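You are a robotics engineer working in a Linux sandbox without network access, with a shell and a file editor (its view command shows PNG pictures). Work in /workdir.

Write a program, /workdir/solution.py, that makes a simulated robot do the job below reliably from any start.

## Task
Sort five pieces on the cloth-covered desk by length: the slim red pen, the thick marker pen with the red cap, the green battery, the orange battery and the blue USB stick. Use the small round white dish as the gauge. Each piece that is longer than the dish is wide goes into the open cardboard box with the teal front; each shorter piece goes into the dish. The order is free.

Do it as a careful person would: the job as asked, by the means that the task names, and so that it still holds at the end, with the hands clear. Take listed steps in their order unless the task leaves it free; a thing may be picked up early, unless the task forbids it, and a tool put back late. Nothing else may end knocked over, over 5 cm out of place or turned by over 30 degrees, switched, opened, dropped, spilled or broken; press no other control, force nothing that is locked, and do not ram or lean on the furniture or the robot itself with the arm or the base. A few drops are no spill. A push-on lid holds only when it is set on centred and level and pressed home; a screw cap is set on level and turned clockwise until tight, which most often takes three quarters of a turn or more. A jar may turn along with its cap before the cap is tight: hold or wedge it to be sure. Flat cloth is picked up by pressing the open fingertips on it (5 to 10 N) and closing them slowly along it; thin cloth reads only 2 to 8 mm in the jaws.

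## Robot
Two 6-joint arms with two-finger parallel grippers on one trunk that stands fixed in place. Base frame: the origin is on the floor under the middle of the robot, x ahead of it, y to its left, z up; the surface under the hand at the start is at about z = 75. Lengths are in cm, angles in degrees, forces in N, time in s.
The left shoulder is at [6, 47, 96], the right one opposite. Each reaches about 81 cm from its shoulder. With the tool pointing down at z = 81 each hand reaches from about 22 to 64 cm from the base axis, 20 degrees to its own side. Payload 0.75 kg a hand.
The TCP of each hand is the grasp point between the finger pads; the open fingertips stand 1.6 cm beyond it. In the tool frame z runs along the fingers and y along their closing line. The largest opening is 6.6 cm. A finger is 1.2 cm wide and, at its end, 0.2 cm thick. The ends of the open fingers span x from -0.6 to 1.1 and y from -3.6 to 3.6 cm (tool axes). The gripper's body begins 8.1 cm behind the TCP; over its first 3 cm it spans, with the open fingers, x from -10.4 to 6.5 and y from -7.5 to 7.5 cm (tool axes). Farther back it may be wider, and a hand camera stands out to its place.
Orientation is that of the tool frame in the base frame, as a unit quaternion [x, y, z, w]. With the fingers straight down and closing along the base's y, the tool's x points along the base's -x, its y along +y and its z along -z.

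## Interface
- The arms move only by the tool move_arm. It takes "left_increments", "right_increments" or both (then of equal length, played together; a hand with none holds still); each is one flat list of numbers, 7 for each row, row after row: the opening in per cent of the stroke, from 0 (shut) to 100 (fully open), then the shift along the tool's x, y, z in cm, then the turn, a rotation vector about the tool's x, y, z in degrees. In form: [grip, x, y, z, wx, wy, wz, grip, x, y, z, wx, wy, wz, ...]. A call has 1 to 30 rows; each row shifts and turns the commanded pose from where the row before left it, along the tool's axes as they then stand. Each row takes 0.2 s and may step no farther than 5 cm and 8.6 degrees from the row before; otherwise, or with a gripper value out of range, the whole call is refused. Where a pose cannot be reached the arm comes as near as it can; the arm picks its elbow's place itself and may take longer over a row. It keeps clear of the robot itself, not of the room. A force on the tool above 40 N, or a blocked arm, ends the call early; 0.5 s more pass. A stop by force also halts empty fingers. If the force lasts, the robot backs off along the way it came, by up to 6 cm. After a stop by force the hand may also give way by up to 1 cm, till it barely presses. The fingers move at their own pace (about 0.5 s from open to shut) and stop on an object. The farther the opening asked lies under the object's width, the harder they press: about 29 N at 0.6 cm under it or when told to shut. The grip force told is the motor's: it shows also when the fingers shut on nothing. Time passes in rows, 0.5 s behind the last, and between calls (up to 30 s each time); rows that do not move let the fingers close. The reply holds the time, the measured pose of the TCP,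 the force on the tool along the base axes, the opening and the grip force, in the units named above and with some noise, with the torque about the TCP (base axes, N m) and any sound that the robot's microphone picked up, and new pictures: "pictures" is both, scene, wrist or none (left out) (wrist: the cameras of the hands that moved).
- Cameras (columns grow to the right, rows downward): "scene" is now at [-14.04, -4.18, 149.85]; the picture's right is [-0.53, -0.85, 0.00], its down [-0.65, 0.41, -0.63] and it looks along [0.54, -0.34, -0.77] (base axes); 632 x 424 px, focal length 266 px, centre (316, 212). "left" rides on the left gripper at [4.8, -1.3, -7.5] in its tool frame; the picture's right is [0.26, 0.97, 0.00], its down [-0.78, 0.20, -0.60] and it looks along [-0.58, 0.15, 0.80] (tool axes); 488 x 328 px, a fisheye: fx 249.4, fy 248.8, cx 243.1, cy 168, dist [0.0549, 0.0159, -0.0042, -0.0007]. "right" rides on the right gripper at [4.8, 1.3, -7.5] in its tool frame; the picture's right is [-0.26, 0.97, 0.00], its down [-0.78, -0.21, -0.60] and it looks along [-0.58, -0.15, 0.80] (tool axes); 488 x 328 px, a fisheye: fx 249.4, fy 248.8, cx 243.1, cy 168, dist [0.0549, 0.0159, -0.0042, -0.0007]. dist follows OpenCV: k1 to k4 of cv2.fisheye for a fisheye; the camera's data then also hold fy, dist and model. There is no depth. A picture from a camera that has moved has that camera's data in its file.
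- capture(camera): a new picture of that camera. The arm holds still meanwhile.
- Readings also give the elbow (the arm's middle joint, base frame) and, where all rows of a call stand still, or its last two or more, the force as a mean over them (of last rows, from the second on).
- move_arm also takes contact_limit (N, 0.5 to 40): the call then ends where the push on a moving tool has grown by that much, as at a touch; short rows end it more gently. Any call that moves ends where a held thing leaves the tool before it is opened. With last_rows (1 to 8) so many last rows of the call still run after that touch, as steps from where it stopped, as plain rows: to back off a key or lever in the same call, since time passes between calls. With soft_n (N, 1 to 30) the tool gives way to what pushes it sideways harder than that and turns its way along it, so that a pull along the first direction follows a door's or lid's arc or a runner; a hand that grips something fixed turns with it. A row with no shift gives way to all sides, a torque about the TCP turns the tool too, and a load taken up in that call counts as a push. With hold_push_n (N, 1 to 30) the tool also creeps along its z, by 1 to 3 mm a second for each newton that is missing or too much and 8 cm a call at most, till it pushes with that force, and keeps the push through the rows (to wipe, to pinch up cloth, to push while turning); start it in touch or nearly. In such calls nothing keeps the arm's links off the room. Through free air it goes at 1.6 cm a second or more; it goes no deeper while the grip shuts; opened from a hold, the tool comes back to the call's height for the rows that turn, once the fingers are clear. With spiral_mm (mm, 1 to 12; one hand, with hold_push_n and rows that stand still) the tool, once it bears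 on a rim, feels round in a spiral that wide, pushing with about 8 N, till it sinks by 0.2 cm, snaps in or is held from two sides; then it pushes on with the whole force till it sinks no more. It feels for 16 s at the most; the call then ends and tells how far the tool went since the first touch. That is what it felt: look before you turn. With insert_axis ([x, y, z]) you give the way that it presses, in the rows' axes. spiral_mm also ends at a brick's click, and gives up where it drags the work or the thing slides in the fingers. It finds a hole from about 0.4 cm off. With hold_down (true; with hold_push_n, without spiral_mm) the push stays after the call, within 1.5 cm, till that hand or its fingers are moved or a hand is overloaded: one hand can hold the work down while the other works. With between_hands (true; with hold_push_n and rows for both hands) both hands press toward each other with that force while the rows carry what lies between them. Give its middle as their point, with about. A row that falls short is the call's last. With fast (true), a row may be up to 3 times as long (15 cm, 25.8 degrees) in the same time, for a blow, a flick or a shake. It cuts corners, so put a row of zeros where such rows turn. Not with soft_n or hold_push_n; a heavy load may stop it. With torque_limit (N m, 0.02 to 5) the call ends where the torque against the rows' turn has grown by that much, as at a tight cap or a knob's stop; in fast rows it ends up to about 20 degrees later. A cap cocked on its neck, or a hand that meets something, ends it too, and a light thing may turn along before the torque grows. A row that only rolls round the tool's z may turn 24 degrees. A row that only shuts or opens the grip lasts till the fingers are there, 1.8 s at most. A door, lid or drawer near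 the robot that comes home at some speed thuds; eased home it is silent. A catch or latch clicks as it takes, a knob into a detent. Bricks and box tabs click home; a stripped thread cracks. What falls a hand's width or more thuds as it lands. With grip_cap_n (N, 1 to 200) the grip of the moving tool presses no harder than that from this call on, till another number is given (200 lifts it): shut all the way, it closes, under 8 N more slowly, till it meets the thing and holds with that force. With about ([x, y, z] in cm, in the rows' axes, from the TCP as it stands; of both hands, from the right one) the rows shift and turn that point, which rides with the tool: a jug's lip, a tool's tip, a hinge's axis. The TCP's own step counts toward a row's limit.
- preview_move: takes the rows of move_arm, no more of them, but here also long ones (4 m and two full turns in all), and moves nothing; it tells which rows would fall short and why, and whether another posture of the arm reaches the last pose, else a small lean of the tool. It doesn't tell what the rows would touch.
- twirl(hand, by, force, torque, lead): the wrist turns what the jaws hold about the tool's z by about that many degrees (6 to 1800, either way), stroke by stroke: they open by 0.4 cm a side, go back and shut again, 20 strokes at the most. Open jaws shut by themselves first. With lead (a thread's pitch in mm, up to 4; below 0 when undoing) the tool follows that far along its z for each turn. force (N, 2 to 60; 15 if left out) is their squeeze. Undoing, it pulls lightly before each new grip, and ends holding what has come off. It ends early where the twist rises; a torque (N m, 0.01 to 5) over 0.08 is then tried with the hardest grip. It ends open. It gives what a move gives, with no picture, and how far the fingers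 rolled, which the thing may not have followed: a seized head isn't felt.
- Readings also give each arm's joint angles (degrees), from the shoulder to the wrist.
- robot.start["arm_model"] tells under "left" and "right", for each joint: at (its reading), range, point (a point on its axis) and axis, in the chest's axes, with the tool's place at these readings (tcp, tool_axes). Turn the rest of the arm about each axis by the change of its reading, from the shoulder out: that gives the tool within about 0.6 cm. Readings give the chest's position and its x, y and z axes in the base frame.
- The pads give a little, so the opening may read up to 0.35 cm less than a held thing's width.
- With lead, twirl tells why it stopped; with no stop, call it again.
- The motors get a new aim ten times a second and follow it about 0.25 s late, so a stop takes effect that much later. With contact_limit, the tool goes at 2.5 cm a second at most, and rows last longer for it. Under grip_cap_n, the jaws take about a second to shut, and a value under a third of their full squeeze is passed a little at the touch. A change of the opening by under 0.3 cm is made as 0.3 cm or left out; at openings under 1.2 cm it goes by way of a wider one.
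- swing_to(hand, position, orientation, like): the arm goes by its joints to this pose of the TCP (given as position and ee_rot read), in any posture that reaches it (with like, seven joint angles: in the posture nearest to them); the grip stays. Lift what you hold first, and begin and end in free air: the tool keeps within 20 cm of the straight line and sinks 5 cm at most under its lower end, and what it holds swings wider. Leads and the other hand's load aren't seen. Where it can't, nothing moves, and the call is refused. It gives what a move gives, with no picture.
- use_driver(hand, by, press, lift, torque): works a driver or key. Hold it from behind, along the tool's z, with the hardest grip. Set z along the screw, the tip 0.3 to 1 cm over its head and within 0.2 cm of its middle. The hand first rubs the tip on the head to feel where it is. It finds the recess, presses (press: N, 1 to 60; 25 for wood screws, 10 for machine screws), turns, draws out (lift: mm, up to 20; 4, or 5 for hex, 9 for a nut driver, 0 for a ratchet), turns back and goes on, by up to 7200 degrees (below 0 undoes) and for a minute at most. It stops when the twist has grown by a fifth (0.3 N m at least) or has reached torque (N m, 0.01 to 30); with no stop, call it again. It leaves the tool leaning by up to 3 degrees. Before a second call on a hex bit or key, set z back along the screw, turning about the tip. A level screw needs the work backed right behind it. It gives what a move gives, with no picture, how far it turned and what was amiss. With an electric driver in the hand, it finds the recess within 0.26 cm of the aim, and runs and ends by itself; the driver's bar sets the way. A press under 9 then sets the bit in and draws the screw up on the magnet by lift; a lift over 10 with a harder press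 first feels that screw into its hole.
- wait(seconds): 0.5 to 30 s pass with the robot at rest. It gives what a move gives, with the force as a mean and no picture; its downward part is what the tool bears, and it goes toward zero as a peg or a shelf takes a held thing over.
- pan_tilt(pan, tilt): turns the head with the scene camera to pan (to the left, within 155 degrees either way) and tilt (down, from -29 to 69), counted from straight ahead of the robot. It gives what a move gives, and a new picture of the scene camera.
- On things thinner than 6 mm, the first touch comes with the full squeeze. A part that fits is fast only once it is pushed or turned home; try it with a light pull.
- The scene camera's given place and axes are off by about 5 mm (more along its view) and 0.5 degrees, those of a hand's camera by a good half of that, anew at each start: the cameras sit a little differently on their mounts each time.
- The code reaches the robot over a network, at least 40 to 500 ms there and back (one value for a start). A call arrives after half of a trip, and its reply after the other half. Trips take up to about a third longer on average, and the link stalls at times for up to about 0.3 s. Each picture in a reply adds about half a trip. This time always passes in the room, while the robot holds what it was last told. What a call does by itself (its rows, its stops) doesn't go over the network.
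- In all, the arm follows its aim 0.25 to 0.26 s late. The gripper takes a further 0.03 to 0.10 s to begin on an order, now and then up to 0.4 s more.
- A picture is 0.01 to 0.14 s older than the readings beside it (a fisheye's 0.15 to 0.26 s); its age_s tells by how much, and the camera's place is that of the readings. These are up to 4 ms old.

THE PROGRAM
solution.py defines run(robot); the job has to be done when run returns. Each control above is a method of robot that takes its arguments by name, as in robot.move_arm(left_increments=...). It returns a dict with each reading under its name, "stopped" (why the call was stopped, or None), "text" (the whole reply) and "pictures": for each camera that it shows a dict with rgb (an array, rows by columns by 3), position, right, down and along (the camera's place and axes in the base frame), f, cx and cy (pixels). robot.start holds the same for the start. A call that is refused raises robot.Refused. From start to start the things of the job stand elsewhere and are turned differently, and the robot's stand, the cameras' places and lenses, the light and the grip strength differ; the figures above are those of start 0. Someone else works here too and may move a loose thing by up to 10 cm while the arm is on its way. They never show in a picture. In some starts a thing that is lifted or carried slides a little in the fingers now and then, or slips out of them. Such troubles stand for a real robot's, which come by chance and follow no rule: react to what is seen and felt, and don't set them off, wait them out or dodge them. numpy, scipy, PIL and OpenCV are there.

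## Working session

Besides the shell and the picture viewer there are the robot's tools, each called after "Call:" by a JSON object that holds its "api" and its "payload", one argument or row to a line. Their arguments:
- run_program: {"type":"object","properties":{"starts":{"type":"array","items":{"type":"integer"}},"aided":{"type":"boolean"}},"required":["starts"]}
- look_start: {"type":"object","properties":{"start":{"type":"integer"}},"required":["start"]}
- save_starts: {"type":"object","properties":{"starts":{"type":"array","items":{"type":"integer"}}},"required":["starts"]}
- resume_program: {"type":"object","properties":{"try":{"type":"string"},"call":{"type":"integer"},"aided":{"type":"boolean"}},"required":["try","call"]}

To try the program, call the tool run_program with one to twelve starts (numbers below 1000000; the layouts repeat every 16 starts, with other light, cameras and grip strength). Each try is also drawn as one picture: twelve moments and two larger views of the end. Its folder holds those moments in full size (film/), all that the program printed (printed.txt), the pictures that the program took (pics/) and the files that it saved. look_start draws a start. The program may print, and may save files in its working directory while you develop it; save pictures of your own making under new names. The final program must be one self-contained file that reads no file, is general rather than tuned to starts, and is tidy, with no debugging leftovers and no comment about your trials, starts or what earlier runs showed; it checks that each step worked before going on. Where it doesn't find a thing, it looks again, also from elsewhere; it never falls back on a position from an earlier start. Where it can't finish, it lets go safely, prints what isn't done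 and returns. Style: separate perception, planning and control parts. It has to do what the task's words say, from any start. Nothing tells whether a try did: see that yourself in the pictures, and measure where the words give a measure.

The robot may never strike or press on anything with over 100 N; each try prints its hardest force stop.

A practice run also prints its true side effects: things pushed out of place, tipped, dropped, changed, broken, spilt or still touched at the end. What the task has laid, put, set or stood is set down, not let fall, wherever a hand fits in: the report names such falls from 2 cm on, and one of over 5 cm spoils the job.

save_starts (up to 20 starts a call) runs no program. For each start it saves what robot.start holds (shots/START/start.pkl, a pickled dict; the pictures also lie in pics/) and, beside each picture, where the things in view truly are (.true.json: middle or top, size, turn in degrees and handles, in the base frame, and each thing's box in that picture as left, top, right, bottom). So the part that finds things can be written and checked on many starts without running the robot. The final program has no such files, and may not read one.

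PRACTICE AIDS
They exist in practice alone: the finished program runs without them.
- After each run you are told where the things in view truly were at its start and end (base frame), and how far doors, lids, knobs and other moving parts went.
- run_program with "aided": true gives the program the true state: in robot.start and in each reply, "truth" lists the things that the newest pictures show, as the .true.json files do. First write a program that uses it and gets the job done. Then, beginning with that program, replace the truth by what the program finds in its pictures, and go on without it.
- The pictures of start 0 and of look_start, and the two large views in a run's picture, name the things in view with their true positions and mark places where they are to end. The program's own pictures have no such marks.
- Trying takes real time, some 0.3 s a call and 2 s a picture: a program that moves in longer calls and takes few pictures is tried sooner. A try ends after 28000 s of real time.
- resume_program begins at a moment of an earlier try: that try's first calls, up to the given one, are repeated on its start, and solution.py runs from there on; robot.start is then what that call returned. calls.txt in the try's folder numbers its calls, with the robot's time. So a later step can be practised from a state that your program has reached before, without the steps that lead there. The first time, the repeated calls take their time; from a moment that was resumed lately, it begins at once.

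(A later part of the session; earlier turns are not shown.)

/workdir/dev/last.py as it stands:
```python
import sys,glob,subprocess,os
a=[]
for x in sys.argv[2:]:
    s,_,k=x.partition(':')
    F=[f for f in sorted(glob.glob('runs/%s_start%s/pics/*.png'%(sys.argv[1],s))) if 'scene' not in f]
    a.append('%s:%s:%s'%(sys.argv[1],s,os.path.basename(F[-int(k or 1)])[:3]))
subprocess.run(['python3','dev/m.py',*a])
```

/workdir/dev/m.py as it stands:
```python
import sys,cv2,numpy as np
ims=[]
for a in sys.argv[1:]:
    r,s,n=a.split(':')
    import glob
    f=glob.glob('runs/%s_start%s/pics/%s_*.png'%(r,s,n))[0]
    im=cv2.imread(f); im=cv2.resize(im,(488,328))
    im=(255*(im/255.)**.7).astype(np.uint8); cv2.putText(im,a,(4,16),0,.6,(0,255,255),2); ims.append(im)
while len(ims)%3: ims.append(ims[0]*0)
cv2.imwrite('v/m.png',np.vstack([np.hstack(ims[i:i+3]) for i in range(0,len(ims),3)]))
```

View /workdir/v/m.png

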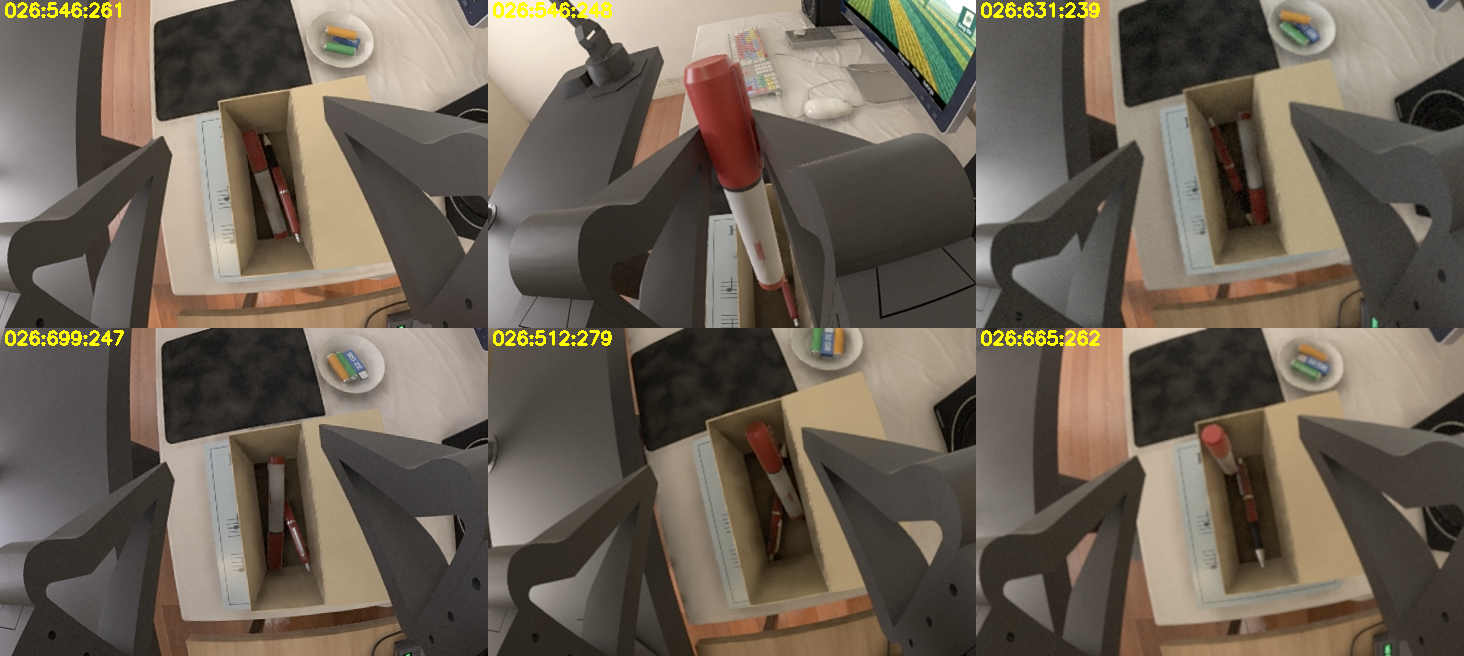

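Call:
{"api": "run_program", "payload": {
  "starts": [716,733,750,767]
}}

```text
start 716: the program ran to its end; ended at 297 s after 216 calls; force stops 0; side effects: none; picture: runs/027_start716/film.png
truly, at the start (base frame, cm): pen middle [30.5, 0.2, 75.8], turned 14.0 degrees; software box middle [40.7, -21.1, 86.8], turned -90.0 degrees; marker pen middle [26.2, -18.1, 75.9], turned 71.0 degrees; rechargeable battery middle [45.0, 9.0, 76.0], turned -90.0 degrees; trinket dish middle [55.0, 0.0, 76.2], turned -90.0 degrees; rechargeable battery middle [42.2, -2.1, 76.0], turned -163.0 degrees; usb stick middle [37.0, 7.5, 75.8], turned 0.0 degrees; software box lid middle [46.5, -21.2, 94.2], turned to 170.0 degrees (shut 0.0, open 170.0); handbook cover middle [41.1, -22.0, 79.9], turned to -0.0 degrees (shut 0.0, open 175.0); handbook middle [41.0, -22.0, 78.7], turned -91.0 degrees; mouse mat middle [36.3, 3.2, 75.1], turned -90.0 degrees; course book middle [41.0, -22.1, 76.2], turned -91.0 degrees; keypad enter key middle [39.5, 24.7, 75.9], slid to -0.0 (shut 0.0, open 0.2); keypad dot key middle [38.4, 26.5, 75.9], slid to -0.0 (shut 0.0, open 0.2); keypad plus key middle [42.3, 24.8, 76.2], slid to -0.0 (shut 0.0, open 0.2); keypad three key middle [40.3, 26.6, 76.0], slid to -0.0 (shut 0.0, open 0.2)
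truly, at the end (base frame, cm): pen middle [41.1, -21.2, 82.1], turned -107.0 degrees; software box middle [40.7, -21.2, 86.8], turned -90.0 degrees; rechargeable battery middle [53.7, -0.9, 76.5], turned -49.0 degrees; trinket dish middle [55.0, 0.0, 76.2], turned -90.0 degrees; rechargeable battery middle [54.3, 1.6, 77.5], turned 126.0 degrees; usb stick middle [55.4, -0.3, 76.3], turned 41.0 degrees; software box lid middle [46.5, -21.2, 94.2], turned to 170.0 degrees (shut 0.0, open 170.0); second alt key middle [37.4, 45.7, 75.9], slid to -0.0 (shut 0.0, open 0.2); comma key middle [39.2, 47.4, 76.0], slid to -0.0 (shut 0.0, open 0.2); menu key middle [37.6, 43.1, 75.9], slid to -0.0 (shut 0.0, open 0.2); m key middle [39.1, 49.3, 76.0], slid to -0.0 (shut 0.0, open 0.2); space bar middle [37.0, 52.9, 75.9], slid to -0.0 (shut 0.0, open 0.2); n key middle [39.0, 51.2, 76.0], slid to -0.0 (shut 0.0, open 0.2); k key middle [41.0, 48.4, 76.2], slid to -0.0 (shut 0.0, open 0.2); second ctrl key middle [37.7, 40.0, 75.9], slid to -0.0 (shut 0.0, open 0.2); second shift key middle [39.6, 40.6, 76.0], slid to -0.0 (shut 0.0, open 0.2)
truly, parts that move: software box lid turns from 0 (shut) to 170 (open) degrees: 170 at the start, 170 to 170 on the way, 170 at the end; handbook cover turns from 0 (shut) to 175 (open) degrees: -0 at the start, -0 to -0 on the way, -0 at the end; keypad enter key slides from 0 (shut) to 2 (open) mm: -0 at the start, -0 to -0 on the way, -0 at the end; keypad dot key slides from 0 (shut) to 2 (open) mm: -0 at the start, -0 to -0 on the way, -0 at the end; keypad plus key slides from 0 (shut) to 2 (open) mm: -0 at the start, -0 to -0 on the way, -0 at the end; keypad three key slides from 0 (shut) to 2 (open) mm: -0 at the start, -0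 to -0 on the way, -0 at the end; second alt key slides from 0 (shut) to 2 (open) mm: -0 at the start, -0 to -0 on the way, -0 at the end; comma key slides from 0 (shut) to 2 (open) mm: -0 at the start, -0 to -0 on the way, -0 at the end
The blue USB stick is in the dish: it is 5.1 cm long, the dish 11.0 cm wide.
The green battery is in the dish: it is 4.9 cm long, the dish 11.0 cm wide.
The orange battery is in the dish: it is 5.0 cm long, the dish 11.0 cm wide.
The slim red pen is in the box: it is 14.4 cm long, the dish 11.0 cm wide.
The thick marker pen is in the box: it is 13.4 cm long, the dish 11.0 cm wide.

start 733: the program ran to its end; ended at 313 s after 222 calls; force stops 0; side effects: none; picture: runs/027_start733/film.png
truly, at the start (base frame, cm): pen middle [42.4, 12.3, 75.8], turned 88.0 degrees; software box middle [50.7, -11.1, 86.8], turned -90.0 degrees; marker pen middle [36.7, -5.2, 75.9], turned -96.0 degrees; rechargeable battery middle [55.0, 19.0, 76.0], turned -90.0 degrees; trinket dish middle [65.0, 10.0, 76.2], turned -90.0 degrees; rechargeable battery middle [48.8, 5.2, 76.0], turned -41.0 degrees; usb stick middle [47.0, 17.5, 75.8], turned 0.0 degrees; software box lid middle [56.5, -11.2, 94.2], turned to 170.0 degrees (shut 0.0, open 170.0); handbook cover middle [51.1, -12.0, 79.9], turned to -0.0 degrees (shut 0.0, open 175.0); handbook middle [51.0, -12.0, 78.7], turned -91.0 degrees; mouse mat middle [46.3, 13.2, 75.1], turned -90.0 degrees; course book middle [51.0, -12.1, 76.2], turned -91.0 degrees; keypad enter key middle [49.5, 34.7, 75.9], slid to -0.0 (shut 0.0, open 0.2); keypad dot key middle [48.4, 36.5, 75.9], slid to -0.0 (shut 0.0, open 0.2); keypad three key middle [50.3, 36.6, 76.0], slid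 to -0.0 (shut 0.0, open 0.2)
truly, at the end (base frame, cm): pen middle [51.5, -11.2, 82.5], turned -77.0 degrees; software box middle [50.7, -11.1, 86.8], turned -90.0 degrees; marker pen middle [50.5, -11.1, 83.2], turned 90.0 degrees; rechargeable battery middle [64.3, 8.3, 76.5], turned -21.0 degrees; trinket dish middle [65.0, 10.0, 76.2], turned -90.0 degrees; rechargeable battery middle [64.0, 10.0, 76.8], turned -26.0 degrees; usb stick middle [65.7, 11.1, 76.3], turned 58.0 degrees; second ctrl key middle [47.7, 50.0, 75.9], slid to -0.0 (shut 0.0, open 0.2); manual middle [36.7, -65.0, 75.8], turned -90.0 degrees; menu key middle [47.5, 53.1, 75.9], slid to -0.0 (shut 0.0, open 0.2); right key middle [48.1, 42.9, 75.9], slid to -0.0 (shut 0.0, open 0.2)
truly, parts that move: software box lid turns from 0 (shut) to 170 (open) degrees: 170 at the start, 170 to 170 on the way, 170 at the end; handbook cover turns from 0 (shut) to 175 (open) degrees: -0 at the start, -0 to -0 on the way, -0 at the end; keypad enter key slides from 0 (shut) to 2 (open) mm: -0 at the start, -0 to -0 on the way, -0 at the end; keypad dot key slides from 0 (shut) to 2 (open) mm: -0 at the start, -0 to -0 on the way, -0 at the end; keypad three key slides from 0 (shut) to 2 (open) mm: -0 at the start, -0 to -0 on the way, -0 at the end; left key slides from 0 (shut) to 2 (open) mm: -0 at the start, -0 to -0 on the way, -0 at the end; second ctrl key slides from 0 (shut) to 2 (open) mm: -0 at the start, -0 to -0 on the way, -0 at the end; down key slides from 0 (shut) to 2 (open) mm: -0 at the start, -0 to -0 on the way, -0 at the end
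The blue USB stick is in the dish: it is 5.3 cm long, the dish 11.1 cm wide.
The green battery is in the dish: it is 5.0 cm long, the dish 11.1 cm wide.
The orange battery is in the dish: it is 4.8 cm long, the dish 11.1 cm wide.
The slim red pen is in the box: it is 13.8 cm long, the dish 11.1 cm wide.
The thick marker pen is in the box: it is 13.4 cm long, the dish 11.1 cm wide.

start 750: the program ran to its end; ended at 311 s after 230 calls; force stops 0; side effects: none; picture: runs/027_start750/film.png
truly, at the start (base frame, cm): pen middle [30.6, 8.9, 75.8], turned 158.0 degrees; software box middle [40.7, -11.1, 86.8], turned -90.0 degrees; marker pen middle [25.5, -7.0, 75.9], turned -90.0 degrees; rechargeable battery middle [45.0, 19.0, 76.0], turned -90.0 degrees; trinket dish middle [56.2, 11.4, 76.2], turned 172.0 degrees; rechargeable battery middle [43.3, 7.3, 76.0], turned 39.0 degrees; usb stick middle [37.0, 17.5, 75.8], turned 0.0 degrees; software box lid middle [46.5, -11.2, 94.2], turned to 170.0 degrees (shut 0.0, open 170.0); handbook cover middle [41.1, -12.0, 79.9], turned to -0.0 degrees (shut 0.0, open 175.0); handbook middle [41.0, -12.0, 78.7], turned -91.0 degrees; course book middle [41.0, -12.1, 76.2], turned -91.0 degrees; mouse mat middle [36.3, 13.2, 75.1], turned -90.0 degrees; keypad enter key middle [39.5, 34.7, 75.9], slid to -0.0 (shut 0.0, open 0.2); keypad dot key middle [38.4, 36.5, 75.9], slid to -0.0 (shut 0.0, open 0.2); keypad plus key middle [42.3, 34.8, 76.2], slid to -0.0 (shut 0.0, open 0.2); keypad three key middle [40.3, 36.6, 76.0], slid to -0.0 (shut 0.0, open 0.2)
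truly, at the end (base frame, cm): pen middle [40.6, -11.2, 83.0], turned -91.0 degrees; software box middle [40.7, -11.1, 86.8], turned -90.0 degrees; marker pen middle [42.3, -8.3, 86.8], turned 86.0 degrees; rechargeable battery middle [54.8, 11.1, 76.5], turned -70.0 degrees; trinket dish middle [56.2, 11.4, 76.2], turned 172.0 degrees; rechargeable battery middle [53.8, 10.3, 77.1], turned -69.0 degrees; usb stick middle [56.6, 11.3, 76.3], turned 22.0 degrees; second ctrl key middle [37.7, 50.0, 75.9], slid to -0.0 (shut 0.0, open 0.2); right key middle [38.1, 42.9, 75.9], slid to -0.0 (shut 0.0, open 0.2); up key middle [39.9, 44.9, 76.0], slid to -0.0 (shut 0.0, open 0.2); second shift key middle [39.6, 50.6, 76.0], slid to -0.0 (shut 0.0, open 0.2); menu key middle [37.5, 53.1, 75.9], slid to -0.0 (shut 0.0, open 0.2); headphone plug middle [52.0, -44.5, 79.3], turned -90.0 degrees; enter key middle [41.5, 50.2, 76.2], slid to -0.0 (shut 0.0, open 0.2); keypad zero key middle [38.3, 39.3, 75.9], slid to -0.0 (shut 0.0, open 0.2); keypad one key middle [40.1, 40.4, 76.0], slid to -0.0 (shut 0.0, open 0.2)
truly, parts that move: software box lid turns from 0 (shut) to 170 (open) degrees: 170 at the start, 170 to 170 on the way, 170 at the end; handbook cover turns from 0 (shut) to 175 (open) degrees: -0 at the start, -0 to -0 on the way, -0 at the end; keypad enter key slides from 0 (shut) to 2 (open) mm: -0 at the start, -0 to -0 on the way, -0 at the end; keypad dot key slides from 0 (shut) to 2 (open) mm: -0 at the start, -0 to -0 on the way, -0 at the end; keypad plus key slides from 0 (shut) to 2 (open) mm: -0 at the start, -0 to -0 on the way, -0 at the end; keypad three key slides from 0 (shut) to 2 (open) mm: -0 at the start, -0 to -0 on the way, -0 at the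 end; left key slides from 0 (shut) to 2 (open) mm: -0 at the start, -0 to -0 on the way, -0 at the end; down key slides from 0 (shut) to 2 (open) mm: -0 at the start, -0 to -0 on the way, -0 at the end
The blue USB stick is in the dish: it is 5.4 cm long, the dish 10.7 cm wide.
The green battery is in the dish: it is 5.0 cm long, the dish 10.7 cm wide.
The orange battery is in the dish: it is 5.0 cm long, the dish 10.7 cm wide.
The slim red pen is in the box: it is 14.0 cm long, the dish 10.7 cm wide.
The thick marker pen is in the box: it is 13.3 cm long, the dish 10.7 cm wide.

start 767: the program ran to its end; ended at 301 s after 219 calls; force stops 0; side effects: none; picture: runs/027_start767/film.png
truly, at the start (base frame, cm): pen middle [26.6, 7.5, 75.8], turned -73.0 degrees; software box middle [35.7, -16.1, 86.8], turned -90.0 degrees; marker pen middle [20.5, -12.0, 75.9], turned -90.0 degrees; rechargeable battery middle [40.0, 14.0, 76.0], turned -90.0 degrees; trinket dish middle [50.0, 5.0, 76.2], turned -90.0 degrees; rechargeable battery middle [35.5, 0.1, 76.0], turned -96.0 degrees; usb stick middle [32.0, 12.5, 75.8], turned 0.0 degrees; software box lid middle [41.5, -16.2, 94.2], turned to 170.0 degrees (shut 0.0, open 170.0); handbook cover middle [36.1, -17.0, 79.9], turned to -0.0 degrees (shut 0.0, open 175.0); handbook middle [36.0, -17.0, 78.7], turned -91.0 degrees; course book cover middle [36.0, -17.1, 77.5], turned to -0.0 degrees (shut 0.0, open 175.0); mouse mat middle [31.3, 8.2, 75.1], turned -90.0 degrees; course book middle [36.0, -17.1, 76.2], turned -91.0 degrees; keypad enter key middle [34.5, 29.7, 75.9], slid to -0.0 (shut 0.0, open 0.2); keypad plus key middle [37.3, 29.8, 76.2], slid to -0.0 (shut 0.0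, open 0.2); keypad dot key middle [33.4, 31.5, 75.9], slid to -0.0 (shut 0.0, open 0.2)
truly, at the end (base frame, cm): pen middle [36.8, -16.2, 82.6], turned 76.0 degrees; software box middle [35.7, -16.1, 86.8], turned -90.0 degrees; marker pen middle [35.1, -16.2, 82.8], turned 80.0 degrees; rechargeable battery middle [48.3, 4.4, 76.5], turned -70.0 degrees; trinket dish middle [50.1, 5.0, 76.2], turned -90.0 degrees; rechargeable battery middle [51.6, 6.3, 76.6], turned -51.0 degrees; usb stick middle [50.0, 4.3, 76.3], turned -160.0 degrees; headphone plug middle [47.0, -49.5, 79.3], turned -90.0 degrees; software box lid middle [41.5, -16.2, 94.2], turned to 170.0 degrees (shut 0.0, open 170.0); menu key middle [32.5, 48.1, 75.9], slid to -0.0 (shut 0.0, open 0.2); second shift key middle [34.6, 45.6, 76.0], slid to -0.0 (shut 0.0, open 0.2); second ctrl key middle [32.7, 45.0, 75.9], slid to -0.0 (shut 0.0, open 0.2); dot key middle [34.3, 50.5, 76.0], slid to -0.0 (shut 0.0, open 0.2); second alt key middle [32.4, 50.7, 75.9], slid to -0.0 (shut 0.0, open 0.2); enter key middle [36.5, 45.2, 76.2], slid to -0.0 (shut 0.0, open 0.2); left key middle [32.9, 41.7, 75.9], slid to -0.0 (shut 0.0, open 0.2)
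truly, parts that move: software box lid turns from 0 (shut) to 170 (open) degrees: 170 at the start, 170 to 170 on the way, 170 at the end; handbook cover turns from 0 (shut) to 175 (open) degrees: -0 at the start, -0 to -0 on the way, -0 at the end; course book cover turns from 0 (shut) to 175 (open) degrees: -0 at the start, -0 to -0 on the way, -0 at the end; keypad enter key slides from 0 (shut) to 2 (open) mm: -0 at the start, -0 to -0 on the way, -0 at the end; keypad plus key slides from 0 (shut) to 2 (open) mm: -0 at the start, -0 to -0 on the way, -0 at the end; keypad dot key slides from 0 (shut) to 2 (open) mm: -0 at the start, -0 to -0 on the way, -0 at the end; menu key slides from 0 (shut) to 2 (open) mm: -0 at the start, -0 to -0 on the way, -0 at the end; slash key slides from 0 (shut) to 2 (open) mm: -0 at the start, -0 to -0 on the way, -0 at the end
The blue USB stick is in the dish: it is 5.4 cm long, the dish 10.9 cm wide.
The green battery is in the dish: it is 5.0 cm long, the dish 10.9 cm wide.
The orange battery is in the dish: it is 4.6 cm long, the dish 10.9 cm wide.
The slim red pen is in the box: it is 13.8 cm long, the dish 10.9 cm wide.
The thick marker pen is in the box: it is 13.6 cm long, the dish 10.9 cm wide.
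```

```bash
cd /workdir && python3 dev/last.py 027 716 750 767; cmp solution.py dev/final_026.py && echo same; grep -il "heard\|thud\|slipped" runs/02[67]_*/calls.txt runs/02[67]_*/printed.txt; head -3 runs/026_start512/calls.txt | cut -c1-200
```

```text
same
1 1.0 s move_arm
2 4.6 s move_arm
3 5.7 s move_arm
```

View /workdir/v/m.png

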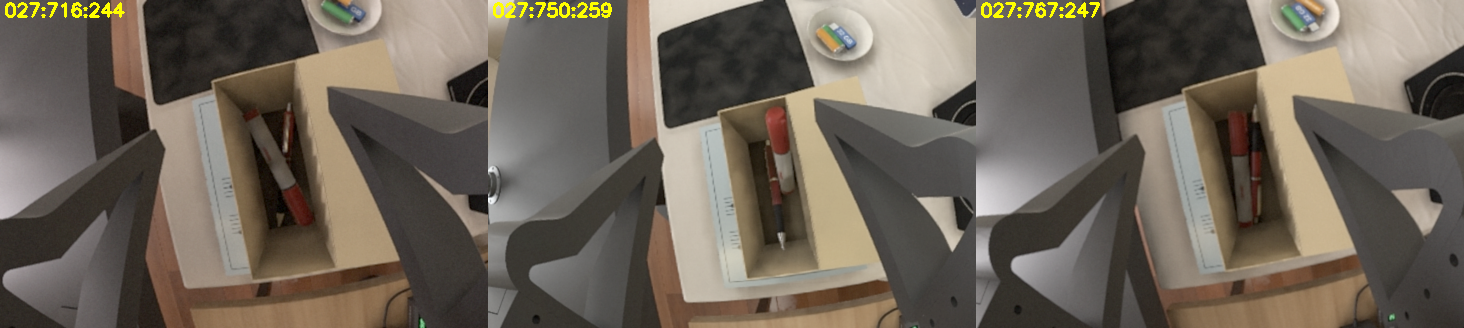

